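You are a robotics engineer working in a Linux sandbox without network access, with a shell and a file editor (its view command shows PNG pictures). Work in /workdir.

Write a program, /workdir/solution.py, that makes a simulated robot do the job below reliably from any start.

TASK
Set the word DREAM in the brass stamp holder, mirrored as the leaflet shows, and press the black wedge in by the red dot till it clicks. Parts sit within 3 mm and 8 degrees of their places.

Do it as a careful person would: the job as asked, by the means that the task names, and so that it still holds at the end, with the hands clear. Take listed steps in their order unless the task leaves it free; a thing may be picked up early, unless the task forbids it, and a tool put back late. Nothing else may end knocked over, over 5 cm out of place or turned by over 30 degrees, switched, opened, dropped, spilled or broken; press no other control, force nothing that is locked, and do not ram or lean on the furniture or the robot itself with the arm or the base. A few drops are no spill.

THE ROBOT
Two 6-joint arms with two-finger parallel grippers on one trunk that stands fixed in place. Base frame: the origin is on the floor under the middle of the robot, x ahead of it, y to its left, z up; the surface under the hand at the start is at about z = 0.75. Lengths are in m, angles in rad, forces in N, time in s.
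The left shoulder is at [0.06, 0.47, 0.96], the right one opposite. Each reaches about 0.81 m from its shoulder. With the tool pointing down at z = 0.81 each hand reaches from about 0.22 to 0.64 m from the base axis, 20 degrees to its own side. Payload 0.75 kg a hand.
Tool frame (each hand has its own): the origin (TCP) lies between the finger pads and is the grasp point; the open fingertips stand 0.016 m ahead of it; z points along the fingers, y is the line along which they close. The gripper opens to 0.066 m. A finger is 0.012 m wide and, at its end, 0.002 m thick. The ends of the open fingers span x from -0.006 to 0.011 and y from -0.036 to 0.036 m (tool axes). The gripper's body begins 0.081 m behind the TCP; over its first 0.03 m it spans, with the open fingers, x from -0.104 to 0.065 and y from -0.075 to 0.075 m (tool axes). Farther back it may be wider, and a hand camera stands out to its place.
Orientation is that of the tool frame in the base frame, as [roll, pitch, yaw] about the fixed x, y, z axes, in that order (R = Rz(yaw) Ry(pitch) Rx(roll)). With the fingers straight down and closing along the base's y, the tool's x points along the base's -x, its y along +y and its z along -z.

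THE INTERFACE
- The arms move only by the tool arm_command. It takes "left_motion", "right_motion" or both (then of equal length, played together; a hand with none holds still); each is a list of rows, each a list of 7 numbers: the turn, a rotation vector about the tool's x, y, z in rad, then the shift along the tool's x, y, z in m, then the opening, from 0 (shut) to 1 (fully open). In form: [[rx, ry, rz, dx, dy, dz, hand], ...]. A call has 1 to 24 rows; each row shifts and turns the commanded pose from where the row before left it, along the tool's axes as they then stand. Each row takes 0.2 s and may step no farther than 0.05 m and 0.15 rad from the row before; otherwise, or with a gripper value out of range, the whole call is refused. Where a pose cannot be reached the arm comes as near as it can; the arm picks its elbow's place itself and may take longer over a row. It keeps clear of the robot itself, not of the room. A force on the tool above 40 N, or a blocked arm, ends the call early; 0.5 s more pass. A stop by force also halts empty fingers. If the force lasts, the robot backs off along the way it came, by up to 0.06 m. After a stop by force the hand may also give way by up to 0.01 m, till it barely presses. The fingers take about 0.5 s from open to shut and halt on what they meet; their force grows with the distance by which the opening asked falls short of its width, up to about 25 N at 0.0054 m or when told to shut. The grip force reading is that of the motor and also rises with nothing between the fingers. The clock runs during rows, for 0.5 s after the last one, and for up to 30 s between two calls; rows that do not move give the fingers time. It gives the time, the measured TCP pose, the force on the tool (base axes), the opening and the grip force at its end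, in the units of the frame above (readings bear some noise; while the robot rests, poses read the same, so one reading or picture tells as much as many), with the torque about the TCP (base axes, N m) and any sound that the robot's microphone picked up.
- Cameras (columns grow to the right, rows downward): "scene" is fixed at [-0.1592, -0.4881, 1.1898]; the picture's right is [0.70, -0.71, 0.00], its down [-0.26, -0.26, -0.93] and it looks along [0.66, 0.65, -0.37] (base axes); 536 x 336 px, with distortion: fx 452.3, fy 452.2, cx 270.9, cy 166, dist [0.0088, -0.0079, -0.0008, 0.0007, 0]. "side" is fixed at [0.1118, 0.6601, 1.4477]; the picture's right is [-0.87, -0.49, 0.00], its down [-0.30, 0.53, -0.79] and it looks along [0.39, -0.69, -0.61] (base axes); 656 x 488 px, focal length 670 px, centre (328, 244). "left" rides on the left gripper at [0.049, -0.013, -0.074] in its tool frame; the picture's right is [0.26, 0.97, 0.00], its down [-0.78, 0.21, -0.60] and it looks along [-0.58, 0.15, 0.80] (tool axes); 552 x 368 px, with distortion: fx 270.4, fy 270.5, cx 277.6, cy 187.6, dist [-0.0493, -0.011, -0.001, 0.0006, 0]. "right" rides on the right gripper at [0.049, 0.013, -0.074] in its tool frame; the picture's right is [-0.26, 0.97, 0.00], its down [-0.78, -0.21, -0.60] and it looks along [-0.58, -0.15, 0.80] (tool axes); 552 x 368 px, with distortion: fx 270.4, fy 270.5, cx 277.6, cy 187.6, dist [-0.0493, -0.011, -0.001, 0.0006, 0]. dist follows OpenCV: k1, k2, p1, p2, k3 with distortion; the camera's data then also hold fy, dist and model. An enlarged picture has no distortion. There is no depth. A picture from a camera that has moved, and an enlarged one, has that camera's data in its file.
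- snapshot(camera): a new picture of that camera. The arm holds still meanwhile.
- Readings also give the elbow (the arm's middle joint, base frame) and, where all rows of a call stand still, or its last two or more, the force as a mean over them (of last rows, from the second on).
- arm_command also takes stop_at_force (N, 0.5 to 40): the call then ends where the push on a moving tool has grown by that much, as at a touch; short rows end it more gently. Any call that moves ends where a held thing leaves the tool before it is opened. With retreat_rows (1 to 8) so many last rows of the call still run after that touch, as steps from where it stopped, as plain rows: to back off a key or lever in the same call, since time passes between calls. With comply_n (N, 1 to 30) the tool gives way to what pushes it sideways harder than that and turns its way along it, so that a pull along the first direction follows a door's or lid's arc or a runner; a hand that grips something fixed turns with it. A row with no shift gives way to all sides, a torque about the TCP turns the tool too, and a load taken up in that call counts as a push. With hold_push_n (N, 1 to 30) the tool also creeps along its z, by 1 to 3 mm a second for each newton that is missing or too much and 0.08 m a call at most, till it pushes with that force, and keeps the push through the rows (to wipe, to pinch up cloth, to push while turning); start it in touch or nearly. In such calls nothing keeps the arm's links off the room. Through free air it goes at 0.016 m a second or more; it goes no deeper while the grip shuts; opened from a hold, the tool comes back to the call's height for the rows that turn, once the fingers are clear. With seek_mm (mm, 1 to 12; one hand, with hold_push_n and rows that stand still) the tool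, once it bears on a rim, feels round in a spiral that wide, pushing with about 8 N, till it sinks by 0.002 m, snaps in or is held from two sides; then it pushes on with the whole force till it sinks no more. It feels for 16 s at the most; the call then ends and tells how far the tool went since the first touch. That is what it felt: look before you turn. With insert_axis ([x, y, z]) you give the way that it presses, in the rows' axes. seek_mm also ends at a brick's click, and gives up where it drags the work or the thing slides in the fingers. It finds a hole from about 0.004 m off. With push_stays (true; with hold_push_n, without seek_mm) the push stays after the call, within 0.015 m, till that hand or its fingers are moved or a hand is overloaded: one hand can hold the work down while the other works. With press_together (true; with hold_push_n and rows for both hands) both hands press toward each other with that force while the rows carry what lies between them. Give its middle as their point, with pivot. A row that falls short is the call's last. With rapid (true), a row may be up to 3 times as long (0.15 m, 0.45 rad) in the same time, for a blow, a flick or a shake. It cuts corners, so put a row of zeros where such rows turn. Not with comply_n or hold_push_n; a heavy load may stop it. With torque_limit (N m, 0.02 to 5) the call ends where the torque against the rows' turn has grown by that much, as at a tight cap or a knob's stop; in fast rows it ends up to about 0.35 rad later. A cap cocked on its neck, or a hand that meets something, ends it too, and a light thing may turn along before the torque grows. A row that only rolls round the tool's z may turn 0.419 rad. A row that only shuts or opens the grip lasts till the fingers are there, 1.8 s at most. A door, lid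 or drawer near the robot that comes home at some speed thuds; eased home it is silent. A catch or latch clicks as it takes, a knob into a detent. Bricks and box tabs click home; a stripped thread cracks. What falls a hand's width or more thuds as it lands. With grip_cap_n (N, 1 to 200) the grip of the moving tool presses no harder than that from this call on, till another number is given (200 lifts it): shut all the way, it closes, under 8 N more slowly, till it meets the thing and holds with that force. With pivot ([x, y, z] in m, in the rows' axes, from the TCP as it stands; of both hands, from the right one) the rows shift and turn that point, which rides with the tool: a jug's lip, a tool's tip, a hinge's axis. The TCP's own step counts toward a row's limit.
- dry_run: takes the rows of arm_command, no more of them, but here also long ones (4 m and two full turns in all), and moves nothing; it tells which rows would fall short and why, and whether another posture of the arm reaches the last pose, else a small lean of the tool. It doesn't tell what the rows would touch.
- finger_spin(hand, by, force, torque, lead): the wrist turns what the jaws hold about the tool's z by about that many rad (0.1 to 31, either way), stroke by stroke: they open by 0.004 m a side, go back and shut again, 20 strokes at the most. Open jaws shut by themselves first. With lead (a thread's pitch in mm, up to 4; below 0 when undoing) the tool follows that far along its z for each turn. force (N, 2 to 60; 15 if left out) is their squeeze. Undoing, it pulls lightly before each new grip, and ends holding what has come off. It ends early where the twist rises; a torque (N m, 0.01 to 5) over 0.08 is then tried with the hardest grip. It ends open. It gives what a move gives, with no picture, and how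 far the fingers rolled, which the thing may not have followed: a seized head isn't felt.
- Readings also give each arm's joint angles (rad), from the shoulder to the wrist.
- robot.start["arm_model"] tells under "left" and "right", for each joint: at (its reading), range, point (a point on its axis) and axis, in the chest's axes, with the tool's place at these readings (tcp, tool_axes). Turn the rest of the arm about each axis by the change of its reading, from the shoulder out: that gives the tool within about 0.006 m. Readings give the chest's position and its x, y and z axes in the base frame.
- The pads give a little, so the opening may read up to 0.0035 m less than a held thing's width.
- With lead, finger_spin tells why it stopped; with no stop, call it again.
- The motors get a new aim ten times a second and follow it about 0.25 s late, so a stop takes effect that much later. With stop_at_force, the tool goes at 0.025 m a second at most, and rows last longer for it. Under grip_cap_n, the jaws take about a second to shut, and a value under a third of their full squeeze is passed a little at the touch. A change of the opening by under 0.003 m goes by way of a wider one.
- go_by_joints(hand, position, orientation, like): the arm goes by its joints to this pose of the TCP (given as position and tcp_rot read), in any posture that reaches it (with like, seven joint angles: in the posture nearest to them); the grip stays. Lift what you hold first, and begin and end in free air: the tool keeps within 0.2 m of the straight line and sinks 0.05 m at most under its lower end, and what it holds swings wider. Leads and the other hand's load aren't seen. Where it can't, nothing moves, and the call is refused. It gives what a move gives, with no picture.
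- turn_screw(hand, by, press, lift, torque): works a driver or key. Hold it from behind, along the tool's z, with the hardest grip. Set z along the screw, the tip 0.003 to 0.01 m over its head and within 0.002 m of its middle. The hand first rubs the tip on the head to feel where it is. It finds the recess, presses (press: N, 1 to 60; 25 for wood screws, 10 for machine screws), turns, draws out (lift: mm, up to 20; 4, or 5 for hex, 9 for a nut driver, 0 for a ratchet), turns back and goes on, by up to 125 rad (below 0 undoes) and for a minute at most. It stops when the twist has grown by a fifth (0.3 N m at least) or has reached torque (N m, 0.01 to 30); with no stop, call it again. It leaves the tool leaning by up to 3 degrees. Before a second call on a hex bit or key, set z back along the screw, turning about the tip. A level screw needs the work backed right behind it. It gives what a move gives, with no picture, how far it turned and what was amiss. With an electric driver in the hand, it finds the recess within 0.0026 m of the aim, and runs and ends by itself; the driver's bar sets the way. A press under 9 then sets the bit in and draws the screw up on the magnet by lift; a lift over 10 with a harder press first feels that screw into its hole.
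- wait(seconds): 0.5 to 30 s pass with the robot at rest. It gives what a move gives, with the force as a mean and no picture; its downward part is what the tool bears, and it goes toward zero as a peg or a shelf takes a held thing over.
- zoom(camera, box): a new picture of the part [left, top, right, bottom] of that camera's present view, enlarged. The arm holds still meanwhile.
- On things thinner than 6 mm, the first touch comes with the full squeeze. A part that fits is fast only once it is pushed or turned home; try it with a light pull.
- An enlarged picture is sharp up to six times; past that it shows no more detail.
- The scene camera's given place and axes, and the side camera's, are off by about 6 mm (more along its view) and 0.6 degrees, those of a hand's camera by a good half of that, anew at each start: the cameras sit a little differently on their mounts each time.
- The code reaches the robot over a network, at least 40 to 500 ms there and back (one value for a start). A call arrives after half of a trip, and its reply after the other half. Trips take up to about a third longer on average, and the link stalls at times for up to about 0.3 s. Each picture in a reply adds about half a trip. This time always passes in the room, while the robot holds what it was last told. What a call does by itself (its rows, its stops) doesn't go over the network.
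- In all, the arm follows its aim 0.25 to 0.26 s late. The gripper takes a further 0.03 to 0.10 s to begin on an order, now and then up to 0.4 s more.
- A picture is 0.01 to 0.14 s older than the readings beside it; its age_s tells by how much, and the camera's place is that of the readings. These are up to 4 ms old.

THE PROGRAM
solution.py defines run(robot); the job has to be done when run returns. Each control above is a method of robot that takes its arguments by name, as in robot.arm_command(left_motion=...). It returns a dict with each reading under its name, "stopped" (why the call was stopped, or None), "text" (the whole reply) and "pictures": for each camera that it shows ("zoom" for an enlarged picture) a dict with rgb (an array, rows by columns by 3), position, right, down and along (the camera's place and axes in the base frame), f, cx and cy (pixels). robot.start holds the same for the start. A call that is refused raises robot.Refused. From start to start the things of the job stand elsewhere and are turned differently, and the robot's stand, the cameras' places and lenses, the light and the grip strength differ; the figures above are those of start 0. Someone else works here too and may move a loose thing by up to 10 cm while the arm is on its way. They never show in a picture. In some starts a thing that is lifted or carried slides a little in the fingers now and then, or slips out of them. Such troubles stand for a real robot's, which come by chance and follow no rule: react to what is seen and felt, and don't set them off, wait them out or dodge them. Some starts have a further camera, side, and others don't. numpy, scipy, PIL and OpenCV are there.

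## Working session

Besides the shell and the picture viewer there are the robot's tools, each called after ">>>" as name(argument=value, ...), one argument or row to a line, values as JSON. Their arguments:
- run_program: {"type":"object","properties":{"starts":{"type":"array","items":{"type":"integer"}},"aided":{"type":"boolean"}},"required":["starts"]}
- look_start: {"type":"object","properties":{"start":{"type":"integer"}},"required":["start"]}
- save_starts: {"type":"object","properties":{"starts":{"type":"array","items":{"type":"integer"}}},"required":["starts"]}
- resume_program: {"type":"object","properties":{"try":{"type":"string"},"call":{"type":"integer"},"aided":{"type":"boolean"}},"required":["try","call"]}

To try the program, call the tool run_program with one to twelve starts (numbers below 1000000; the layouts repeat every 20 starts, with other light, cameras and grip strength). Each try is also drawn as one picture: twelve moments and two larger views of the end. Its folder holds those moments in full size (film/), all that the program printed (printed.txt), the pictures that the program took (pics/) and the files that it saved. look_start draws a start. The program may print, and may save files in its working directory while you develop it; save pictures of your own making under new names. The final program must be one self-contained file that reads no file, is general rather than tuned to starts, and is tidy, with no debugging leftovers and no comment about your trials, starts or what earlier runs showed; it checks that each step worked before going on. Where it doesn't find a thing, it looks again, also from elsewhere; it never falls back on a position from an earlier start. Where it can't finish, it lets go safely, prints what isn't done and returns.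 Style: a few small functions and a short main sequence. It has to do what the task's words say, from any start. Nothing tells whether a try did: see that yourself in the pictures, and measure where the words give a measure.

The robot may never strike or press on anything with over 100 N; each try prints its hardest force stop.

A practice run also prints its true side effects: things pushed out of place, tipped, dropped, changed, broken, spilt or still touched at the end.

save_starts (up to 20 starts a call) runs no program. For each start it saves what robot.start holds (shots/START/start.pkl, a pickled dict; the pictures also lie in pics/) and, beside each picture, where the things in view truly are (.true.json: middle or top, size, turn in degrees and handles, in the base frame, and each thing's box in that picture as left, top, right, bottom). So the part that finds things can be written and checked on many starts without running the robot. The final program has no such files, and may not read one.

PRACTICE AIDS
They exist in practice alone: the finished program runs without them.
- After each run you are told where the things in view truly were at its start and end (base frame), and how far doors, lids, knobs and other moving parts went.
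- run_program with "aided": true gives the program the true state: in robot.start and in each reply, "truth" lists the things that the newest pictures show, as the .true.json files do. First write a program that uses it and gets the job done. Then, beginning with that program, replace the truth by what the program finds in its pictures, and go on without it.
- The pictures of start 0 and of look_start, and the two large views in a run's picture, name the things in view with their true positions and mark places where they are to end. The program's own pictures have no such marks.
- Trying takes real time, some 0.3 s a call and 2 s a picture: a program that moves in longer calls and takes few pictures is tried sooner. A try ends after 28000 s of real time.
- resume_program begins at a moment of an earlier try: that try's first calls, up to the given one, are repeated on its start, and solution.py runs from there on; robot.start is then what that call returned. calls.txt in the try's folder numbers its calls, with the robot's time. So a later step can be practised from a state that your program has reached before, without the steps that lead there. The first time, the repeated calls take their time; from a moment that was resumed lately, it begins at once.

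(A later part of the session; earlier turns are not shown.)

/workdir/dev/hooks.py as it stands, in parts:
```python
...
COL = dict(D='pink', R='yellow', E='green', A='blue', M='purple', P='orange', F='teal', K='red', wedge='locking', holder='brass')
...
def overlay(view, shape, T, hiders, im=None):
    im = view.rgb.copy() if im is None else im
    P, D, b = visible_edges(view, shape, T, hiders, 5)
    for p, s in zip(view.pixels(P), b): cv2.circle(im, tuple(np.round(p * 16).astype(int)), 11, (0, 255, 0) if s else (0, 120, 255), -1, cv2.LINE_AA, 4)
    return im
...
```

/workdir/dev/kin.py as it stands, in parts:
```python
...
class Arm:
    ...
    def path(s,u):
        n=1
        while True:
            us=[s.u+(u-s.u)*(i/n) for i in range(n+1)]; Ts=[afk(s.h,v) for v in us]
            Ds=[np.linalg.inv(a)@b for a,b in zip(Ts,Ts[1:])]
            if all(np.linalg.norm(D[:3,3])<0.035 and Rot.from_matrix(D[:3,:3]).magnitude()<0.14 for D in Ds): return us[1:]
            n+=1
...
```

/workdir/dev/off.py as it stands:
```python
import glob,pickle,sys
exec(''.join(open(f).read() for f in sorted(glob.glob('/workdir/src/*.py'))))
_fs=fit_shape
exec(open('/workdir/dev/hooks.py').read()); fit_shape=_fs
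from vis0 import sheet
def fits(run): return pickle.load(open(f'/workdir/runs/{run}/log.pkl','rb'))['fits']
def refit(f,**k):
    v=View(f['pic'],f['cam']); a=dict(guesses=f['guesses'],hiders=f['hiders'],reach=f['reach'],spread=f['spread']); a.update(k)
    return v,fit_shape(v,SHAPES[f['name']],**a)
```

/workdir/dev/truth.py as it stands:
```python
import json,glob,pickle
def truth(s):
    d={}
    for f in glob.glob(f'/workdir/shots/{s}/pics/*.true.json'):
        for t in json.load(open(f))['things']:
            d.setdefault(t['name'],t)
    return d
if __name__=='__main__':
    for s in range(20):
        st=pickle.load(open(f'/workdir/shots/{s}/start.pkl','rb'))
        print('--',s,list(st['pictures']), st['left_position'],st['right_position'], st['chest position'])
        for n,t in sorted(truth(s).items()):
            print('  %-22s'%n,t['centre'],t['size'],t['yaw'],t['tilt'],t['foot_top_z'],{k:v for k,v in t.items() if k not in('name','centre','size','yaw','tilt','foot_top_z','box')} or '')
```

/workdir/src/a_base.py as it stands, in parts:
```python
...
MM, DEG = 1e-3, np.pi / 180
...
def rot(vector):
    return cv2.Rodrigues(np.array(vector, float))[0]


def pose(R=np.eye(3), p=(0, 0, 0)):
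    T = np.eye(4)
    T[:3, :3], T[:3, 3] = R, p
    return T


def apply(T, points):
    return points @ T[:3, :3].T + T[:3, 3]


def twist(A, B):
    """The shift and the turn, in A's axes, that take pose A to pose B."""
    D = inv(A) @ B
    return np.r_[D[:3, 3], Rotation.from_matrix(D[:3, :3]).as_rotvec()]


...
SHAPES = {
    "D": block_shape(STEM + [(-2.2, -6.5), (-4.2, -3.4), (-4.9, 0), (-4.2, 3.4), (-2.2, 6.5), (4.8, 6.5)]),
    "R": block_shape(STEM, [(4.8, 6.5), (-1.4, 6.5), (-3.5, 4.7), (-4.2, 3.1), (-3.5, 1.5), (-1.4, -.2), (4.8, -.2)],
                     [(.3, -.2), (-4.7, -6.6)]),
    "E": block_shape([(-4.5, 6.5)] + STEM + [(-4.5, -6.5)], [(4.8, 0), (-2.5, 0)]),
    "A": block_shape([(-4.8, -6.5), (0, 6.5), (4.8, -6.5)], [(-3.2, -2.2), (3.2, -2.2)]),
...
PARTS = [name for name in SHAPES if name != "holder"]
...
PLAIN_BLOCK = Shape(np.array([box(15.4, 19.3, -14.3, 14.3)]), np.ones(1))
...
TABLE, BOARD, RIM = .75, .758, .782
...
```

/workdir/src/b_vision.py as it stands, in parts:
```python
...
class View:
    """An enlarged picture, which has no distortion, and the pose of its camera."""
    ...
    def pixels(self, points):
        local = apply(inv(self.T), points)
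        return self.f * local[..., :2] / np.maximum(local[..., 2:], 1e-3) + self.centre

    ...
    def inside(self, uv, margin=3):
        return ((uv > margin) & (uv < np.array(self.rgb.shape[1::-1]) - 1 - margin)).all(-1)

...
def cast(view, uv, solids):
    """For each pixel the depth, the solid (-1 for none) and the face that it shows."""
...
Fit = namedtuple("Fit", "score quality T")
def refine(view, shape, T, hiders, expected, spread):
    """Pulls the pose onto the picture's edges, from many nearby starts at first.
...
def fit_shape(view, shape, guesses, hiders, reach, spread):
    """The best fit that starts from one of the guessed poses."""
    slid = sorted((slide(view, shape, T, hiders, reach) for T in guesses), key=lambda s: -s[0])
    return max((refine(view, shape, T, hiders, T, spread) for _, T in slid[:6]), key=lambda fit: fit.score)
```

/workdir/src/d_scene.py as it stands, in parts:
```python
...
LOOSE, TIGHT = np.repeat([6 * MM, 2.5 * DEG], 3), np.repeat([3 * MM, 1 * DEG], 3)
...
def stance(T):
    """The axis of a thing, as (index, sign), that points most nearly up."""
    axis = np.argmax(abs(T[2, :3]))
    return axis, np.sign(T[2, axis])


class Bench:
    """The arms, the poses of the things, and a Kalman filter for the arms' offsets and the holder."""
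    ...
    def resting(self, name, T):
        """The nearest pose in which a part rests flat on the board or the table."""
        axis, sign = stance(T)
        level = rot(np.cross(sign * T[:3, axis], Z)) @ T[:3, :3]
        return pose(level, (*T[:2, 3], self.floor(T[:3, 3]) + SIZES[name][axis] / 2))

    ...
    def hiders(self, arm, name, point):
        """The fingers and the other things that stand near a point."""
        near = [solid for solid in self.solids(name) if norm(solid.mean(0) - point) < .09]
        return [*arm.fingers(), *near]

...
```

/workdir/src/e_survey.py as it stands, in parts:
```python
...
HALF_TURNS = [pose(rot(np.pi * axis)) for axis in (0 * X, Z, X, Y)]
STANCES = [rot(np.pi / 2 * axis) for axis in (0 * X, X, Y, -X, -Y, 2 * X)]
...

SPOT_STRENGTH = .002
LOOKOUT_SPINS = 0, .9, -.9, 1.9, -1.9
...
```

>>> run_program(
  starts=[103,106,112,114,116,117,118,119],
)

```text
start 103: the program ran to its end; ended at 168 s after 136 calls; force stops 0; side effects: none; picture: runs/012_start103/film.png
truly, at the start (base frame, m): pink letter block middle [0.367, -0.182, 0.765], turned 64.0 degrees; yellow letter block middle [0.378, 0.061, 0.76], turned -100.0 degrees; green letter block middle [0.502, -0.26, 0.765], turned -96.0 degrees; blue letter block middle [0.636, 0.113, 0.765], turned 120.0 degrees; purple letter block middle [0.41, -0.124, 0.773], turned -124.0 degrees; locking wedge middle [0.322, -0.058, 0.763], turned -142.0 degrees; red letter block middle [0.545, -0.195, 0.773], turned -90.0 degrees; orange letter block middle [0.46, 0.115, 0.773], turned -90.0 degrees; brass stamp holder middle [0.505, -0.01, 0.77], turned -90.0 degrees; lettering board middle [0.505, -0.01, 0.757], turned -90.0 degrees;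 teal letter block middle [0.545, 0.175, 0.773], turned 90.0 degrees
truly, at the end (base frame, m): pink letter block middle [0.367, -0.182, 0.765], turned 64.0 degrees; yellow letter block middle [0.378, 0.061, 0.76], turned -100.0 degrees; green letter block middle [0.502, -0.26, 0.765], turned -96.0 degrees; blue letter block middle [0.636, 0.113, 0.765], turned 120.0 degrees; purple letter block middle [0.41, -0.124, 0.773], turned -124.0 degrees; locking wedge middle [0.322, -0.058, 0.763], turned -142.0 degrees; orange letter block middle [0.46, 0.115, 0.773], turned -90.0 degrees; teal letter block middle [0.545, 0.175, 0.773], turned 90.0 degrees; brass stamp holder middle [0.505, -0.01, 0.77], turned -90.0 degrees; lettering board middle [0.505, -0.01, 0.757], turned -90.0 degrees; red letter block middle [0.545, -0.195, 0.773], turned -90.0 degrees
left [ 0.502 -0.018 -1.583] [-0.  -0.2 -0.1 -2.8 -1.2 -1.3]
right [ 0.503 -0.016 -1.58 ] [-0.7 -0.8  0.8  1.7  0.4 -2.5]
88 [np.float64(0.96), np.float64(0.66), np.float64(0.63), np.float64(0.74), np.float64(0.78), np.float64(0.94), np.float64(0.59), np.float64(0.58), np.float64(0.68), np.float64(0.69)]
calls 136 cpu 10

start 106: the program ran to its end; ended at 189 s after 145 calls; force stops 0; side effects: none; picture: runs/012_start106/film.png
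truly, at the start (base frame, m): pink letter block middle [0.396, -0.011, 0.765], turned -137.0 degrees; yellow letter block middle [0.678, -0.212, 0.765], turned 66.0 degrees; green letter block middle [0.418, 0.074, 0.765], turned -93.0 degrees; blue letter block middle [0.43, -0.085, 0.76], turned -81.0 degrees; purple letter block middle [0.55, -0.17, 0.773], turned -167.0 degrees; locking wedge middle [0.473, -0.15, 0.771], turned -71.0 degrees; orange letter block middle [0.51, 0.065, 0.773], turned -90.0 degrees; teal letter block middle [0.595, 0.125, 0.773], turned 90.0 degrees; red letter block middle [0.595, -0.245, 0.773], turned -90.0 degrees; brass stamp holder middle [0.555, -0.06, 0.77], turned -90.0 degrees; lettering board middle [0.555, -0.06, 0.757], turned -90.0 degrees
truly, at the end (base frame, m): pink letter block middle [0.396, -0.011, 0.765], turned -137.0 degrees; yellow letter block middle [0.678, -0.212, 0.765], turned 66.0 degrees; green letter block middle [0.418, 0.074, 0.765], turned -93.0 degrees; blue letter block middle [0.43, -0.085, 0.76], turned -81.0 degrees; purple letter block middle [0.55, -0.17, 0.773], turned -167.0 degrees; locking wedge middle [0.473, -0.15, 0.771], turned -71.0 degrees; orange letter block middle [0.51, 0.065, 0.773], turned -90.0 degrees; teal letter block middle [0.595, 0.125, 0.773], turned 90.0 degrees; brass stamp holder middle [0.555, -0.06, 0.77], turned -90.0 degrees; lettering board middle [0.555, -0.06, 0.757], turned -90.0 degrees; red letter block middle [0.595, -0.245, 0.773], turned -90.0 degrees
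left [ 0.555 -0.051 -1.562] [-0.  -0.5  0.6  1.9  0.9  0.7]
right [ 0.547 -0.059 -1.575] [-0.  -0.3  0.1  0.8  1.8 -2.9]
98 [np.float64(0.95), np.float64(0.65), np.float64(0.61), np.float64(0.71), np.float64(0.67), np.float64(0.97), np.float64(0.64), np.float64(0.63), np.float64(0.69), np.float64(0.67)]
calls 145 cpu 10

start 112: the program ran to its end; ended at 151 s after 143 calls; force stops 0; side effects: none; picture: runs/012_start112/film.png
truly, at the start (base frame, m): pink letter block middle [0.568, -0.236, 0.773], turned -138.0 degrees; yellow letter block middle [0.426, -0.137, 0.773], turned -90.0 degrees; green letter block middle [0.635, 0.168, 0.758], turned 167.0 degrees; blue letter block middle [0.386, -0.086, 0.765], turned 177.0 degrees; purple letter block middle [0.342, -0.074, 0.765], turned -131.0 degrees; locking wedge middle [0.454, 0.023, 0.771], turned 17.0 degrees; red letter block middle [0.545, -0.195, 0.773], turned -90.0 degrees; orange letter block middle [0.46, 0.115, 0.773], turned -90.0 degrees; teal letter block middle [0.545, 0.175, 0.773], turned 90.0 degrees; brass stamp holder middle [0.505, -0.01, 0.77], turned -90.0 degrees; lettering board middle [0.505, -0.01, 0.757], turned -90.0 degrees
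truly, at the end (base frame, m): pink letter block middle [0.568, -0.236, 0.773], turned -138.0 degrees; yellow letter block middle [0.426, -0.137, 0.773], turned -90.0 degrees; green letter block middle [0.635, 0.168, 0.758], turned 167.0 degrees; blue letter block middle [0.386, -0.086, 0.765], turned 177.0 degrees; purple letter block middle [0.342, -0.074, 0.765], turned -131.0 degrees; locking wedge middle [0.454, 0.023, 0.771], turned 17.0 degrees; orange letter block middle [0.46, 0.115, 0.773], turned -90.0 degrees; teal letter block middle [0.545, 0.175, 0.773], turned 90.0 degrees; brass stamp holder middle [0.505, -0.01, 0.77], turned -90.0 degrees; lettering board middle [0.505, -0.01, 0.757], turned -90.0 degrees; red letter block middle [0.545, -0.195, 0.773], turned -90.0 degrees
left [ 0.506 -0.011 -1.568] [ 0.  -0.3  0.1 -1.2 -1.2  3.7]
right [ 0.501 -0.016 -1.584] [ 0.1 -0.3  0.5 -1.6  1.6  2.3]
95 [np.float64(0.94), np.float64(0.69), np.float64(0.63), np.float64(0.72), np.float64(0.65), np.float64(0.94), np.float64(0.67), np.float64(0.65), np.float64(0.73), np.float64(0.7)]
calls 143 cpu 10

start 114: the program ran to its end; ended at 222 s after 140 calls; force stops 0; side effects: none; picture: runs/012_start114/film.png
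truly, at the start (base frame, m): pink letter block middle [0.438, 0.058, 0.765], turned -85.0 degrees; yellow letter block middle [0.461, -0.22, 0.773], turned 95.0 degrees; green letter block middle [0.431, 0.022, 0.765], turned -6.0 degrees; blue letter block middle [0.42, 0.112, 0.758], turned -18.0 degrees; purple letter block middle [0.602, 0.034, 0.773], turned -18.0 degrees; locking wedge middle [0.379, -0.129, 0.763], turned 28.0 degrees; brass stamp holder middle [0.555, -0.06, 0.77], turned -90.0 degrees; lettering board middle [0.555, -0.06, 0.757], turned -90.0 degrees; orange letter block middle [0.51, 0.065, 0.773], turned -90.0 degrees; red letter block middle [0.595, -0.245, 0.773], turned -90.0 degrees; teal letter block middle [0.595, 0.125, 0.773], turned 90.0 degrees
truly, at the end (base frame, m): pink letter block middle [0.438, 0.058, 0.765], turned -85.0 degrees; yellow letter block middle [0.461, -0.22, 0.773], turned 95.0 degrees; green letter block middle [0.431, 0.022, 0.765], turned -6.0 degrees; blue letter block middle [0.42, 0.112, 0.758], turned -18.0 degrees; purple letter block middle [0.602, 0.034, 0.773], turned -18.0 degrees; locking wedge middle [0.379, -0.129, 0.763], turned 28.0 degrees; orange letter block middle [0.51, 0.065, 0.773], turned -90.0 degrees; teal letter block middle [0.595, 0.125, 0.773], turned 90.0 degrees; brass stamp holder middle [0.555, -0.06, 0.77], turned -90.0 degrees; lettering board middle [0.555, -0.06, 0.757], turned -90.0 degrees; red letter block middle [0.595, -0.245, 0.773], turned -90.0 degrees
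left [ 0.551 -0.054 -1.56 ] [-0.  -0.3  0.2  0.8  2.3  0.5]
right [ 0.55  -0.055 -1.563] [-0.5 -0.3  0.2  3.1  0.5  1.6]
94 [np.float64(0.96), np.float64(0.64), np.float64(0.62), np.float64(0.72), np.float64(0.65), np.float64(0.95), np.float64(0.66), np.float64(0.65), np.float64(0.69), np.float64(0.69)]
calls 140 cpu 10

start 116: the program ran to its end; ended at 183 s after 144 calls; force stops 0; side effects: none; picture: runs/012_start116/film.png
truly, at the start (base frame, m): pink letter block middle [0.532, -0.26, 0.758], turned 4.0 degrees; yellow letter block middle [0.512, 0.21, 0.773], turned 59.0 degrees; green letter block middle [0.366, -0.229, 0.765], turned 34.0 degrees; blue letter block middle [0.55, -0.044, 0.773], turned -110.0 degrees; purple letter block middle [0.321, -0.07, 0.765], turned 39.0 degrees; locking wedge middle [0.375, 0.005, 0.763], turned -105.0 degrees; orange letter block middle [0.46, 0.115, 0.773], turned -90.0 degrees; brass stamp holder middle [0.505, -0.01, 0.77], turned -90.0 degrees; lettering board middle [0.505, -0.01, 0.757], turned -90.0 degrees; teal letter block middle [0.545, 0.175, 0.773], turned 90.0 degrees; red letter block middle [0.545, -0.195, 0.773], turned -90.0 degrees
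truly, at the end (base frame, m): pink letter block middle [0.532, -0.26, 0.758], turned 4.0 degrees; yellow letter block middle [0.512, 0.21, 0.773], turned 59.0 degrees; green letter block middle [0.366, -0.229, 0.765], turned 34.0 degrees; blue letter block middle [0.55, -0.044, 0.773], turned -110.0 degrees; purple letter block middle [0.321, -0.07, 0.765], turned 39.0 degrees; locking wedge middle [0.375, 0.005, 0.763], turned -105.0 degrees; orange letter block middle [0.46, 0.115, 0.773], turned -90.0 degrees; teal letter block middle [0.545, 0.175, 0.773], turned 90.0 degrees; brass stamp holder middle [0.505, -0.01, 0.77], turned -90.0 degrees; lettering board middle [0.505, -0.01, 0.757], turned -90.0 degrees; red letter block middle [0.545, -0.195, 0.773], turned -90.0 degrees
left [ 0.5   -0.017 -1.582] [ 0.  -0.4  0.  -2.8 -0.7 -0.7]
right [ 0.503 -0.013 -1.576] [-0.2 -0.5  0.6  0.4 -0.   0.7]
96 [np.float64(0.97), np.float64(0.69), np.float64(0.64), np.float64(0.71), np.float64(0.7), np.float64(0.95), np.float64(0.67), np.float64(0.67), np.float64(0.7), np.float64(0.72)]
calls 144 cpu 10

start 117: the program ran to its end; ended at 178 s after 139 calls; force stops 0; side effects: none; picture: runs/012_start117/film.png
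truly, at the start (base frame, m): pink letter block middle [0.412, -0.209, 0.773], turned 127.0 degrees; yellow letter block middle [0.326, -0.095, 0.765], turned -102.0 degrees; green letter block middle [0.368, -0.045, 0.765], turned -99.0 degrees; blue letter block middle [0.517, 0.199, 0.765], turned -145.0 degrees; purple letter block middle [0.441, -0.158, 0.773], turned -164.0 degrees; locking wedge middle [0.388, -0.169, 0.756], turned 70.0 degrees; orange letter block middle [0.46, 0.015, 0.773], turned -90.0 degrees; teal letter block middle [0.545, 0.075, 0.773], turned 90.0 degrees; brass stamp holder middle [0.505, -0.11, 0.77], turned -90.0 degrees; lettering board middle [0.505, -0.11, 0.757], turned -90.0 degrees; red letter block middle [0.545, -0.295, 0.773], turned -90.0 degrees
truly, at the end (base frame, m): pink letter block middle [0.412, -0.209, 0.773], turned 127.0 degrees; yellow letter block middle [0.326, -0.095, 0.765], turned -102.0 degrees; green letter block middle [0.368, -0.045, 0.765], turned -99.0 degrees; blue letter block middle [0.517, 0.199, 0.765], turned -145.0 degrees; purple letter block middle [0.441, -0.158, 0.773], turned -164.0 degrees; locking wedge middle [0.388, -0.169, 0.756], turned 70.0 degrees; orange letter block middle [0.46, 0.015, 0.773], turned -90.0 degrees; teal letter block middle [0.545, 0.075, 0.773], turned 90.0 degrees; red letter block middle [0.545, -0.295, 0.773], turned -90.0 degrees; brass stamp holder middle [0.505, -0.11, 0.77], turned -90.0 degrees; lettering board middle [0.505, -0.11, 0.757], turned -90.0 degrees
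left [ 0.506 -0.107 -1.568] [-0.  -0.2 -0.   0.1  0.2  0. ]
right [ 0.511 -0.105 -1.56 ] [ 1.3 -0.2  0.2 -1.4 -3.6 -3.2]
92 [np.float64(0.92), np.float64(0.71), np.float64(0.66), np.float64(0.72), np.float64(0.76), np.float64(0.94), np.float64(0.69), np.float64(0.67), np.float64(0.68), np.float64(0.7)]
calls 139 cpu 10

start 118: the program ran to its end; ended at 171 s after 127 calls; force stops 0; side effects: none; picture: runs/012_start118/film.png
truly, at the start (base frame, m): pink letter block middle [0.357, -0.119, 0.765], turned 114.0 degrees; yellow letter block middle [0.624, -0.237, 0.758], turned -14.0 degrees; green letter block middle [0.359, -0.064, 0.765], turned 152.0 degrees; blue letter block middle [0.497, 0.145, 0.773], turned -108.0 degrees; purple letter block middle [0.304, 0.091, 0.765], turned 39.0 degrees; locking wedge middle [0.353, 0.087, 0.763], turned 100.0 degrees; orange letter block middle [0.46, 0.065, 0.773], turned -90.0 degrees; teal letter block middle [0.545, 0.125, 0.773], turned 90.0 degrees; brass stamp holder middle [0.505, -0.06, 0.77], turned -90.0 degrees; lettering board middle [0.505, -0.06, 0.757], turned -90.0 degrees; red letter block middle [0.545, -0.245, 0.773], turned -90.0 degrees
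truly, at the end (base frame, m): pink letter block middle [0.357, -0.119, 0.765], turned 114.0 degrees; yellow letter block middle [0.624, -0.237, 0.758], turned -14.0 degrees; green letter block middle [0.359, -0.064, 0.765], turned 152.0 degrees; blue letter block middle [0.497, 0.145, 0.773], turned -108.0 degrees; purple letter block middle [0.304, 0.091, 0.765], turned 39.0 degrees; locking wedge middle [0.353, 0.087, 0.763], turned 100.0 degrees; orange letter block middle [0.46, 0.065, 0.773], turned -90.0 degrees; teal letter block middle [0.545, 0.125, 0.773], turned 90.0 degrees; red letter block middle [0.545, -0.245, 0.773], turned -90.0 degrees; brass stamp holder middle [0.505, -0.06, 0.77], turned -90.0 degrees; lettering board middle [0.505, -0.06, 0.757], turned -90.0 degrees; stamp leaflet middle [0.753, 0.01, 0.883], turned -93.0 degrees
left [ 0.502 -0.069 -1.593] [-0.  -0.2  0.1 -2.9 -1.8 -1. ]
right [ 0.501 -0.072 -1.59 ] [ 0.3  0.1  0.2 -4.4  2.9 -0. ]
80 [np.float64(0.95), np.float64(0.66), np.float64(0.64), np.float64(0.71), np.float64(0.73), np.float64(0.94), np.float64(0.66), np.float64(0.65), np.float64(0.71), np.float64(0.7)]
calls 127 cpu 10

start 119: the program ran to its end; ended at 178 s after 138 calls; force stops 0; side effects: none; picture: runs/012_start119/film.png
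truly, at the start (base frame, m): pink letter block middle [0.346, -0.098, 0.765], turned 140.0 degrees; yellow letter block middle [0.6, -0.046, 0.773], turned -103.0 degrees; green letter block middle [0.372, -0.173, 0.76], turned -71.0 degrees; blue letter block middle [0.312, 0.099, 0.765], turned -91.0 degrees; purple letter block middle [0.348, -0.008, 0.765], turned -50.0 degrees; locking wedge middle [0.418, -0.092, 0.771], turned 6.0 degrees; red letter block middle [0.545, -0.245, 0.773], turned -90.0 degrees; orange letter block middle [0.46, 0.065, 0.773], turned -90.0 degrees; brass stamp holder middle [0.505, -0.06, 0.77], turned -90.0 degrees; lettering board middle [0.505, -0.06, 0.757], turned -90.0 degrees; teal letter block middle [0.545, 0.125, 0.773], turned 90.0 degrees
truly, at the end (base frame, m): pink letter block middle [0.346, -0.098, 0.765], turned 140.0 degrees; yellow letter block middle [0.6, -0.046, 0.773], turned -103.0 degrees; green letter block middle [0.372, -0.173, 0.76], turned -71.0 degrees; blue letter block middle [0.312, 0.099, 0.765], turned -91.0 degrees; purple letter block middle [0.348, -0.008, 0.765], turned -50.0 degrees; locking wedge middle [0.418, -0.092, 0.771], turned 6.0 degrees; orange letter block middle [0.46, 0.065, 0.773], turned -90.0 degrees; teal letter block middle [0.545, 0.125, 0.773], turned 90.0 degrees; red letter block middle [0.545, -0.245, 0.773], turned -90.0 degrees; brass stamp holder middle [0.505, -0.06, 0.77], turned -90.0 degrees; lettering board middle [0.505, -0.06, 0.757], turned -90.0 degrees; stamp leaflet middle [0.771, 0.015, 0.883], turned -76.0 degrees
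left [ 0.496 -0.063 -1.576] [-0.  -0.1  0.  -0.8  1.4  0.5]
right [ 0.498 -0.065 -1.57 ] [ 1.8  0.   0.1 -5.6  1.3  1.9]
91 [np.float64(0.93), np.float64(0.63), np.float64(0.6), np.float64(0.7), np.float64(0.7), np.float64(0.96), np.float64(0.69), np.float64(0.65), np.float64(0.71), np.float64(0.72)]
calls 138 cpu 10
```

```bash
cd /workdir && cat > dev/spotlib.py <<'E'
import sys; sys.path.insert(0,'dev')
from off import *
from truth import truth
class Rb: pass
STARTS=(103,106,112,114,116,117,118,119)
def mkview(o): return View(dict(o['pic'],rgb=cv2.imdecode(o['pic']['png'],1)),o['cam'])
def load(s):
    tr={t['name'].split()[0]:t for t in truth(s%20).values()}
    Ht=pose(rot(-np.pi/2*Z),[*tr['brass']['centre'][:2],RIM]); out=[]
    for o in pickle.load(open(f'runs/012_start{s}/spots.pkl','rb')):
        o['s']=s; S=o['poses']['holder']@inv(Ht)
        o['true']={n:S@pose(rot(tr[COL[n]]['yaw']*DEG*Z),tr[COL[n]]['centre']) for n in PARTS if COL[n] in tr}
        o['lying']={n:tr[COL[n]]['size'][2]<.025 for n in o['true']}
        if o['point'] is None: wide=o; continue
        e=o['cam'][:3,3]; d=(o['point']-e)/norm(o['point']-e)
        dist={n:norm(np.cross(T[:3,3]-e,d)) for n,T in o['true'].items()}; n=min(dist,key=dist.get)
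        o['label']=n if dist[n]<.024 else None; o['dist']=dist[n]; o['wide']=wide; out.append(o)
    return out
def bench_for(o):
    r=Rb(); r.start=pickle.load(open(f'shots/0/start.pkl','rb')); B=Bench(r); B.poses=dict(o['poses']); A=getattr(B,o['side'])
    v=mkview(o); A.zoom=lambda *a:v; A.fingers=lambda:o['fingers']
    return B,A,v
E
cat > dev/t24.py <<'E'
from spotlib import *
al=[o for s in STARTS for o in load(s)]
print(len(al))
print('false',np.percentile([o['strength'] for o in al if not o['label']],[0,50,75,90,95,100]).round(4),sum(not o['label'] for o in al))
for n in PARTS: 
    x=[o for o in al if o['label']==n]
    print(n,len(x),np.percentile([o['strength'] for o in x],[0,10,50,100]).round(4),'dist',np.percentile([o['dist'] for o in x],[50,90]).round(3),[sum(o['s']==s for o in x) for s in STARTS])
E
cd dev; cd ..; PYTHONPATH=dev python3 dev/t24.py
```

```text
Traceback (most recent call last):
  File "/workdir/dev/t24.py", line 1, in <module>
    from spotlib import *
  File "/workdir/dev/spotlib.py", line 2, in <module>
    from off import *
  File "/workdir/dev/off.py", line 2, in <module>
    exec(''.join(open(f).read() for f in sorted(glob.glob('/workdir/src/*.py'))))
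    ~~~~^^^^^^^^^^^^^^^^^^^^^^^^^^^^^^^^^^^^^^^^^^^^^^^^^^^^^^^^^^^^^^^^^^^^^^^^^
  File "<string>", line 9, in <module>
ModuleNotFoundError: No module named 'cv2'
```

```bash
cd /workdir && python3 dev/t24.py
```

```text
654
false [0.0021 0.0037 0.0058 0.0085 0.0106 0.0188] 91
D 45 [0.0048 0.0116 0.043  0.113 ] dist [0.008 0.014] [5, 5, 5, 6, 9, 5, 5, 5]
R 48 [0.0081 0.0186 0.0393 0.1462] dist [0.008 0.015] [10, 4, 7, 7, 7, 4, 5, 4]
E 53 [0.0084 0.0206 0.0604 0.1422] dist [0.008 0.014] [7, 6, 8, 7, 5, 5, 4, 11]
A 63 [0.0151 0.0252 0.0616 0.1843] dist [0.011 0.016] [6, 13, 5, 14, 5, 7, 9, 4]
M 47 [0.0164 0.0309 0.0615 0.1805] dist [0.006 0.013] [7, 11, 4, 3, 5, 6, 5, 6]
P 65 [0.0301 0.0465 0.0742 0.1378] dist [0.004 0.008] [8, 7, 9, 8, 11, 8, 7, 7]
F 87 [0.0419 0.0537 0.0771 0.1681] dist [0.007 0.015] [10, 11, 12, 12, 11, 9, 11, 11]
K 57 [0.0275 0.0339 0.0525 0.179 ] dist [0.01  0.016] [7, 7, 10, 7, 7, 7, 6, 6]
wedge 98 [0.0167 0.0305 0.051  0.1431] dist [0.015 0.018] [10, 15, 15, 12, 11, 16, 7, 12]
```

```bash
cd /workdir && sed -i 's/^SPOT_STRENGTH = .002/SPOT_STRENGTH = .01/' src/e_survey.py && cat >> src/e_survey.py <<'E'


def grounded(bench, view, name, T):
    """Slides a part along the line of sight to where it rests."""
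    sight = T[:3, 3] - view.T[:3, 3]
    return bench.resting(name, pose(p=sight * (bench.resting(name, T)[2, 3] - T[2, 3]) / sight[2]) @ T)
E
cat > dev/t25.py <<'E'
from spotlib import *
from multiprocessing import Pool
cv2.setNumThreads(1)
def colours(v,shape,T,hiders):
    c=v.pixels(T[:3,3]); r=v.f*.02/norm(T[:3,3]-v.T[:3,3]); g=c+np.array(list(product(np.linspace(-r,r,50),repeat=2)))
    sol=np.concatenate([apply(T,shape.solids),hiders]); _,i,f=cast(v,g,sol); col=v.colours(g[None])[0]; ok=v.inside(g)
    return {(a,b):(np.median(col[m],0),m.sum()) for a in (-1,0,1) for b in range(6) for m in [ok&(i==a)&((f==b) if a>=0 else b==0)] if m.sum()>3}
def job(o):
    B,A,v=bench_for(o); p=o['point']; hid=B.hiders(A,None,p); t=time.process_time(); res={}
    for name,shape,turns,st in (('D',PLAIN_BLOCK,12,STANCES[:3]),('wedge',SHAPES['wedge'],24,[STANCES[k] for k in(0,2,5)])):
        g=[grounded(B,v,name,pose(rot(k*15*DEG*Z)@R,p)) for R in st for k in range(turns if name=='D' or R is STANCES[2] else 12)]
        f=fit_shape(v,shape,g,hid,.02,LOOSE); res[name+'0']=f
    T=grounded(B,v,'D',res['D0'].T); t1=time.process_time()
    if res['D0'].quality>.3:
        up=stance(T); 
        for n in PARTS[:8]:
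            if up[0]==2 or n==o['label']:
                for k,h in enumerate(HALF_TURNS):
                    G=T@h
                    if up[0]==2 and stance(G)[1]<0 and n!=o['label']: continue
                    res[n,k]=refine(v,SHAPES[n],G,hid,G,LOOSE)
    col={}
    if o['label']:
        n=o['label']; f=res['wedge0'] if n=='wedge' else max([res[n,k] for k in range(4) if (n,k) in res] or [res['D0']],key=lambda f:f.score)
        col=colours(v,SHAPES[n],f.T,hid)
    w=mkview(o['wide']); P=apply(o['poses']['holder'],MM*np.array(list(product(range(-200,201,20),(-80,-60,60,80),[-24])))); uv=w.pixels(P); ok=w.inside(uv)&(cast(w,uv,o['fingers'])[1]<0)
    board=np.median(w.colours(uv[ok][None])[0],0) if ok.sum()>8 else None
    return dict(key=o['key'],res={k:tuple(f) for k,f in res.items()},col=col,board=board,t=(t1-t,time.process_time()-t1))
al=[]; seen=set()
for s in STARTS:
    for k,o in enumerate(load(s)):
        o['key']=(s,k); key=(s,o['side'],o['spin'],o['label'] or k)
        if o['strength']<(.01 if o['label'] else .007) or key in seen or (o['label'] in ('P','F','K') and abs(o['spin'])>0): continue
        seen.add(key); al.append(o)
print(len(al))
with Pool(2) as P: out=P.map(job,al,4)
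pickle.dump(out,open('dev/ident.pkl','wb')); print(np.mean([o['t'] for o in out],0))
E
time OMP_NUM_THREADS=1 OPENBLAS_NUM_THREADS=1 python3 dev/t25.py
```

```text
310
[0.7564582  0.53631136]
real	3m43.031s
user	6m42.522s
sys	0m4.174s
```

```bash
cd /workdir && cat > dev/t26.py <<'E'
from spotlib import *
D={(s,k):o for s in STARTS for k,o in enumerate(load(s))}; out=pickle.load(open('dev/ident.pkl','rb'))
rows=[]; bad=[]
for r in out:
    o=D[r['key']]; res={k:Fit(*f) for k,f in r['res'].items()}; n=o['label']; w=res['wedge0']
    named={k:f for k,f in res.items() if isinstance(k,tuple)}
    srt=sorted(named,key=lambda k:-named[k].score); b=named[srt[0]] if srt else res['D0']
    if n is None: rows.append(('none',b.quality,b.score,w.quality,w.score)); continue
    f=w if n=='wedge' else b; T=o['true'][n]; 
    v=mkview(o); B,A,_=bench_for(o); G=grounded(B,v,n,f.T); e=norm((G-T)[:3,3])/MM; ang=norm(twist(T,G)[3:])/DEG
    if n=='wedge': ang=min(ang,abs(180-ang))
    ok=e<12 and ((stance(G)[0]!=2) if o['lying'][n] else ang<8) and (n=='wedge' or srt[0][0]==n)
    margin=(b.score-named[srt[1]].score) if len(srt)>1 else 0
    rows.append((('ok' if ok else 'bad')+('W' if n=='wedge' else 'L' if o['lying'][n] else 'S'),b.quality,b.score,w.quality,w.score,margin,e))
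    if not ok:
        print(r['key'],n,o['side'],o['spin'],'lying'*o['lying'][n],srt[:1],'q%.2f s%.0f m%.1f e%.0f a%.0f'%(f.quality,f.score,margin,e,ang),stance(G)[0])
        im=overlay(v,SHAPES['wedge' if n=='wedge' else srt[0][0] if srt else 'D'],f.T,[]); c=v.pixels(o['point']).astype(int).clip((110,110),(440,255)); bad.append(im[c[1]-110:c[1]+110,c[0]-110:c[0]+110])
for k in sorted({r[0] for r in rows}):
    x=np.array([r[1:] for r in rows if r[0]==k]); print(k,len(x)); print(np.percentile(x,[0,10,50,100],axis=0).round(2))
bad=bad[:28]; bad+=[bad[0]*0]*(-len(bad)%7)
cv2.imwrite('view/a.png',np.vstack([np.hstack(bad[k:k+7]) for k in range(0,len(bad),7)])[...,::-1])
E
python3 dev/t26.py
```

```text
(103, 20) R right -0.9  [('R', 3)] q0.67 s60 m8.7 e6 a90 1
(103, 33) R right -1.9  [('R', 3)] q0.72 s63 m11.6 e7 a90 1
(103, 40) R left 0  [('R', 3)] q0.69 s85 m22.8 e4 a90 1
(103, 53) R left 0.9  [('R', 3)] q0.74 s90 m12.7 e5 a90 1
(103, 64) R left -0.9  [('R', 2)] q0.84 s32 m0.0 e5 a180 2
(103, 70) R left 1.9  [('R', 3)] q0.73 s81 m13.9 e5 a90 1
(106, 0) A right 0  [('A', 3)] q0.74 s97 m21.4 e2 a90 1
(106, 12) A right 0.9  [('A', 3)] q0.73 s98 m10.0 e1 a90 1
(106, 26) A right -0.9  [('A', 3)] q0.73 s90 m20.5 e3 a90 1
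(106, 41) A right -1.9  [('A', 3)] q0.71 s90 m18.4 e5 a90 1
(106, 61) A left 0.9  [('A', 3)] q0.78 s68 m10.2 e1 a90 1
(106, 72) A left -0.9  [('A', 0)] q0.73 s64 m4.9 e6 a180 1
(106, 82) A left 1.9  [('A', 3)] q0.80 s88 m12.7 e4 a90 1
(112, 7) E right 0  [('E', 1)] q0.76 s61 m5.2 e4 a90 0
(112, 35) wedge right -1.9  [] q0.66 s62 m0.0 e24 a0 2
(112, 38) E right -1.9  [('E', 1)] q0.79 s94 m9.4 e6 a90 0
(112, 51) D left 0  [('D', 1)] q0.62 s65 m12.7 e17 a2 2
(112, 56) E left 0.9  [('E', 0)] q0.75 s92 m9.0 e3 a175 0
(112, 71) E left -0.9  [('E', 1)] q0.80 s77 m3.7 e0 a90 0
(112, 83) E left -1.9  [('E', 3)] q0.74 s86 m6.4 e2 a90 0
(114, 19) A right -0.9  [('A', 1)] q0.75 s75 m0.3 e4 a90 0
(114, 34) D right -1.9  [('E', 1)] q0.74 s140 m7.2 e37 a79 2
(114, 37) A right -1.9  [('A', 1)] q0.73 s82 m1.2 e4 a90 0
(114, 49) A left 0  [('A', 1)] q0.70 s97 m19.8 e1 a90 0
(114, 60) A left 0.9  [('A', 1)] q0.70 s97 m13.6 e4 a90 0
(114, 69) A left -0.9  [('A', 1)] q0.60 s61 m13.2 e2 a90 0
(114, 76) A left 1.9  [('A', 1)] q0.71 s104 m2.0 e5 a90 0
(114, 81) A left -1.9  [('A', 1)] q0.71 s99 m3.7 e4 a90 0
(116, 5) D right 0  [('D', 3)] q0.63 s66 m5.4 e3 a120 0
(116, 15) D right 0.9  [('D', 2)] q0.70 s73 m1.0 e1 a120 0
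(116, 31) D right 1.9  [('D', 2)] q0.69 s73 m1.3 e2 a120 0
(116, 34) E right -1.9  [('F', 0)] q0.80 s146 m15.1 e4 a0 2
(116, 63) D left 0.9  [('D', 2)] q0.67 s42 m1.2 e3 a120 0
(116, 79) D left 1.9  [('D', 3)] q0.68 s59 m3.1 e5 a120 0
(117, 7) wedge right 0  [] q0.72 s62 m0.0 e1 a42 0
(117, 16) wedge right 0.9  [] q0.72 s72 m0.0 e2 a42 0
(117, 28) wedge right -0.9  [('F', 1)] q0.86 s98 m0.0 e1 a42 0
(117, 33) wedge right 1.9  [] q0.77 s87 m0.0 e2 a42 0
(117, 45) wedge right -1.9  [] q0.88 s101 m0.0 e2 a42 0
(117, 53) wedge left 0.9  [] q0.72 s49 m0.0 e1 a42 0
(117, 61) M left 0.9  [('M', 0)] q0.60 s35 m0.9 e6 a178 1
(118, 5) R right 0  [('R', 3)] q0.67 s66 m4.8 e4 a179 0
(118, 13) R right 0.9  [('R', 2)] q0.68 s54 m1.9 e2 a90 0
(118, 39) R left 0  [('R', 2)] q0.67 s44 m5.6 e2 a90 0
(118, 50) R left 0.9  [('R', 2)] q0.70 s47 m4.8 e1 a90 0
(118, 64) R left 1.9  [('R', 3)] q0.77 s37 m0.0 e1 a178 0
(119, 9) E right 0  [('E', 3)] q0.74 s33 m1.2 e2 a90 1
(119, 16) E right 0.9  [('E', 3)] q0.67 s64 m9.8 e3 a90 1
(119, 29) E right -0.9  [('E', 3)] q0.72 s63 m15.6 e3 a90 1
(119, 33) D right 1.9  [('D', 0)] q0.40 s2 m0.0 e7 a90 1
(119, 35) E right 1.9  [('E', 3)] q0.64 s63 m16.7 e1 a90 1
(119, 43) E right -1.9  [('E', 3)] q0.70 s77 m18.9 e3 a90 1
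(119, 62) E left 0.9  [('E', 3)] q0.74 s63 m8.3 e7 a90 1
badS 46
[[  0.4    2.14   0.36   1.62   0.     0.4 ]
 [  0.63  39.38   0.4    7.54   0.92   1.18]
 [  0.72  70.37   0.47  17.19   7.73   3.64]
 [  0.84 145.55   0.78  53.29  22.82  37.5 ]]
badW 7
[[  0.41   6.96   0.66  48.6    0.     1.24]
 [  0.41  11.29   0.69  56.41   0.     1.25]
 [  0.47  21.56   0.72  71.56   0.     1.62]
 [  0.63  47.27   0.88 100.63   0.03  24.43]]
none 15
[[ 0.36  1.    0.35 -0.8 ]
 [ 0.39  7.82  0.35  0.96]
 [ 0.48 21.81  0.47 19.6 ]
 [ 0.64 31.58  0.66 51.96]]
okS 199
[[  0.62  58.84   0.3   -8.3    0.88   0.11]
 [  0.66  87.58   0.35   0.1    5.32   0.87]
 [  0.74 119.29   0.42  12.14  24.11   2.79]
 [  0.86 235.8    0.73  44.59  93.31  10.21]]
okW 43
[[  0.25 -28.6    0.52  25.08   0.     0.71]
 [  0.35  -0.21   0.64  49.46   0.     1.65]
 [  0.5   23.88   0.73  61.39   0.     3.44]
 [  0.66  54.4    0.89 132.13   6.39   9.03]]
```

View /workdir/view/a.png

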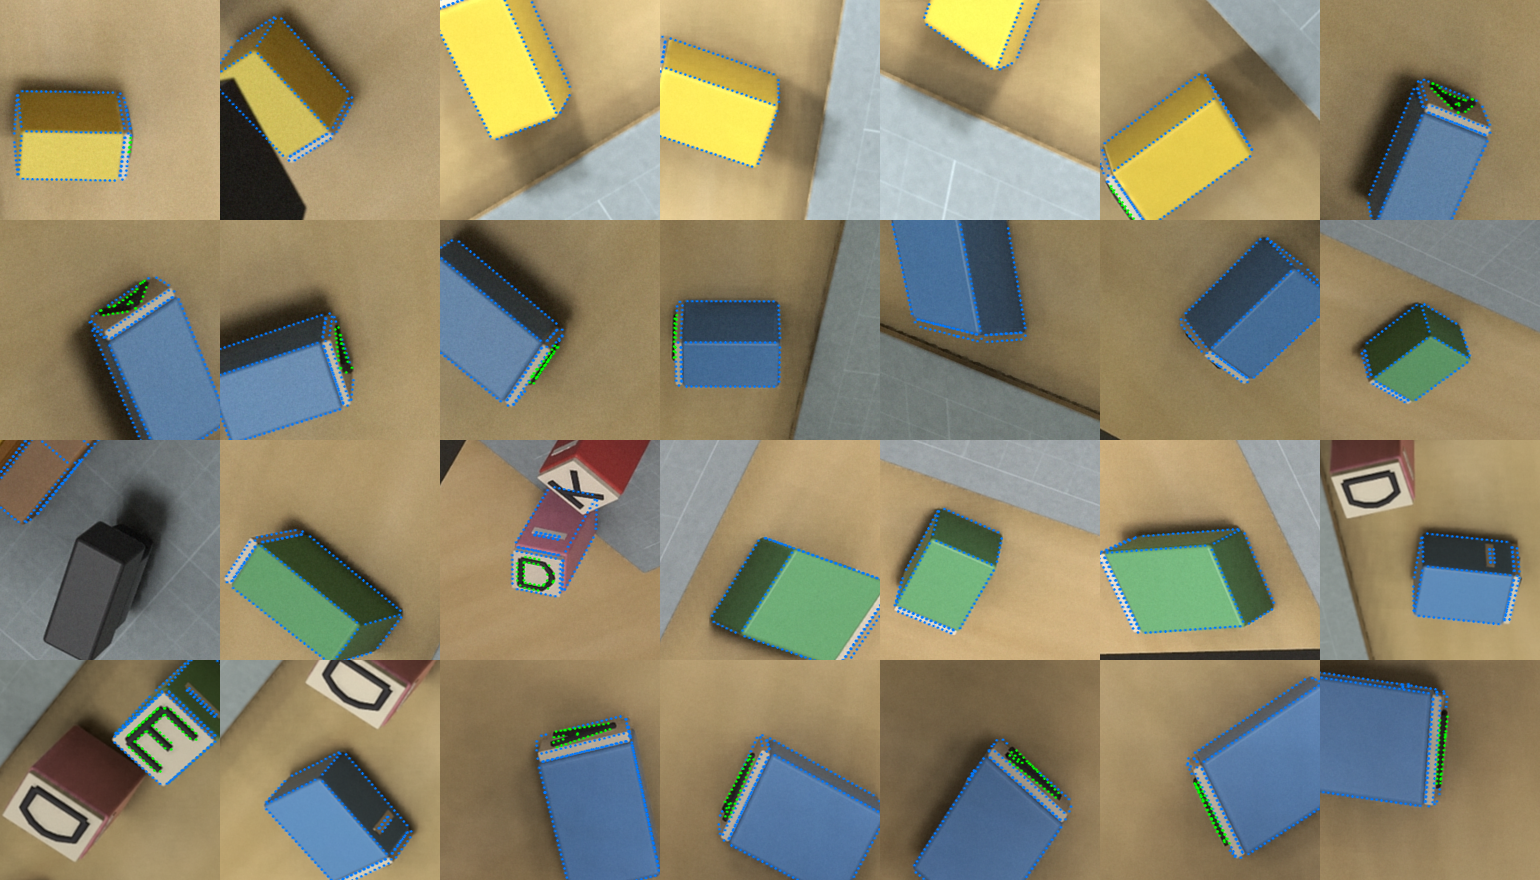

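```bash
cd /workdir && sed -i "s/o\['lying'\]={n:tr\[COL\[n\]\]\['size'\]\[2\]<.025 for n in o\['true'\]}/o['lying']={n:tr[COL[n]]['tilt']>30 for n in o['true']}/" dev/spotlib.py && cat > dev/t27.py <<'E'
from spotlib import *
D={(s,k):o for s in STARTS for k,o in enumerate(load(s))}; out=pickle.load(open('dev/ident.pkl','rb'))
boards={}
for r in out:
    if r['board'] is not None: boards.setdefault((r['key'][0],D[r['key']]['side']),[]).append(r['board'])
ch=lambda c:np.array([np.log((c[0]+8)/(c[1]+8)),np.log((c[2]+8)/(c[1]+8))])
for k,b in list(boards.items()): print(k,np.mean([ch(c) for c in b],0).round(2),np.std([ch(c) for c in b],0).round(2),end=' | ')
im=np.full((800,1500,3),255,np.uint8); C=dict(D=(255,130,180),R=(200,200,0),E=(0,180,0),A=(0,90,255),M=(130,0,200),P=(255,130,0),F=(0,170,170),K=(220,0,0),wedge=(0,0,0))
stat={}
for r in out:
    o=D[r['key']]; n=o['label']
    if not n or not r['col']: continue
    ref=np.mean([ch(c) for c in boards[r['key'][0],o['side']]],0); col=r['col']
    for part in (0,1):
        fs=[(c,m) for (a,b),(c,m) in col.items() if a==part]
        if not fs: continue
        c=sum(c*m for c,m in fs)/sum(m for c,m in fs); x=ch(c)-ref
        if part==0 or n!='wedge':
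            stat.setdefault(n if part==0 else 'cap',[]).append(np.r_[x,np.log(c.mean()/col[-1,0][0].mean())])
            cv2.circle(im,(int(600+x[0]*600),int(300-x[1]*380)),3,C[n] if part==0 else (150,150,150),-1 if part==0 else 1)
print()
for n,x in stat.items(): print(n,np.median(x,0).round(2),np.std(x,0).round(2),np.percentile(np.array(x)[:,2],[2,98]).round(2))
cv2.imwrite('view/a.png',cv2.resize(im,None,fx=.7,fy=.7,interpolation=cv2.INTER_AREA)[...,::-1])
E
python3 dev/t27.py
```

```text
(103, 'right') [-0.06  0.01] [0. 0.] | (103, 'left') [-0.07  0.03] [0. 0.] | (106, 'right') [-0.05 -0.03] [0. 0.] | (106, 'left') [-0.06 -0.02] [0. 0.] | (112, 'right') [-0.05  0.01] [0. 0.] | (112, 'left') [-0.04  0.01] [0. 0.] | (114, 'right') [-0.06 -0.02] [0. 0.] | (114, 'left') [-0.04 -0.  ] [0. 0.] | (116, 'right') [-0.06  0.02] [0. 0.] | (116, 'left') [-0.1   0.03] [0. 0.] | (117, 'right') [-0.03 -0.02] [0. 0.] | (117, 'left') [-0.04 -0.02] [0. 0.] | (118, 'right') [ 0.   -0.05] [0. 0.] | (118, 'left') [ 0.   -0.07] [0. 0.] | (119, 'right') [-0.05  0.02] [0. 0.] | (119, 'left') [-0.04  0.02] [0. 0.] | 
F [-0.56 -0.03 -0.76] [0.04 0.01 0.16] [-0.94 -0.45]
cap [ 0.1  -0.1   0.34] [0.03 0.03 0.13] [0.04 0.55]
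wedge [ 0.06 -0.01 -0.72] [0.04 0.05 0.26] [-1.14 -0.2 ]
M [ 0.27  0.21 -0.49] [0.05 0.1  0.23] [-0.82  0.02]
K [ 0.76 -0.05 -0.62] [0.05 0.01 0.08] [-0.69 -0.43]
E [-0.17 -0.41 -0.37] [0.1  0.06 0.28] [-0.97  0.08]
A [-0.2   0.23 -0.39] [0.09 0.09 0.34] [-0.91  0.17]
D [ 0.48 -0.03 -0.24] [0.12 0.12 0.24] [-0.68  0.15]
R [ 0.2  -0.8  -0.22] [0.03 0.15 0.23] [-0.76  0.17]
P [ 0.46 -0.43 -0.39] [0.02 0.04 0.22] [-0.8  -0.16]
```

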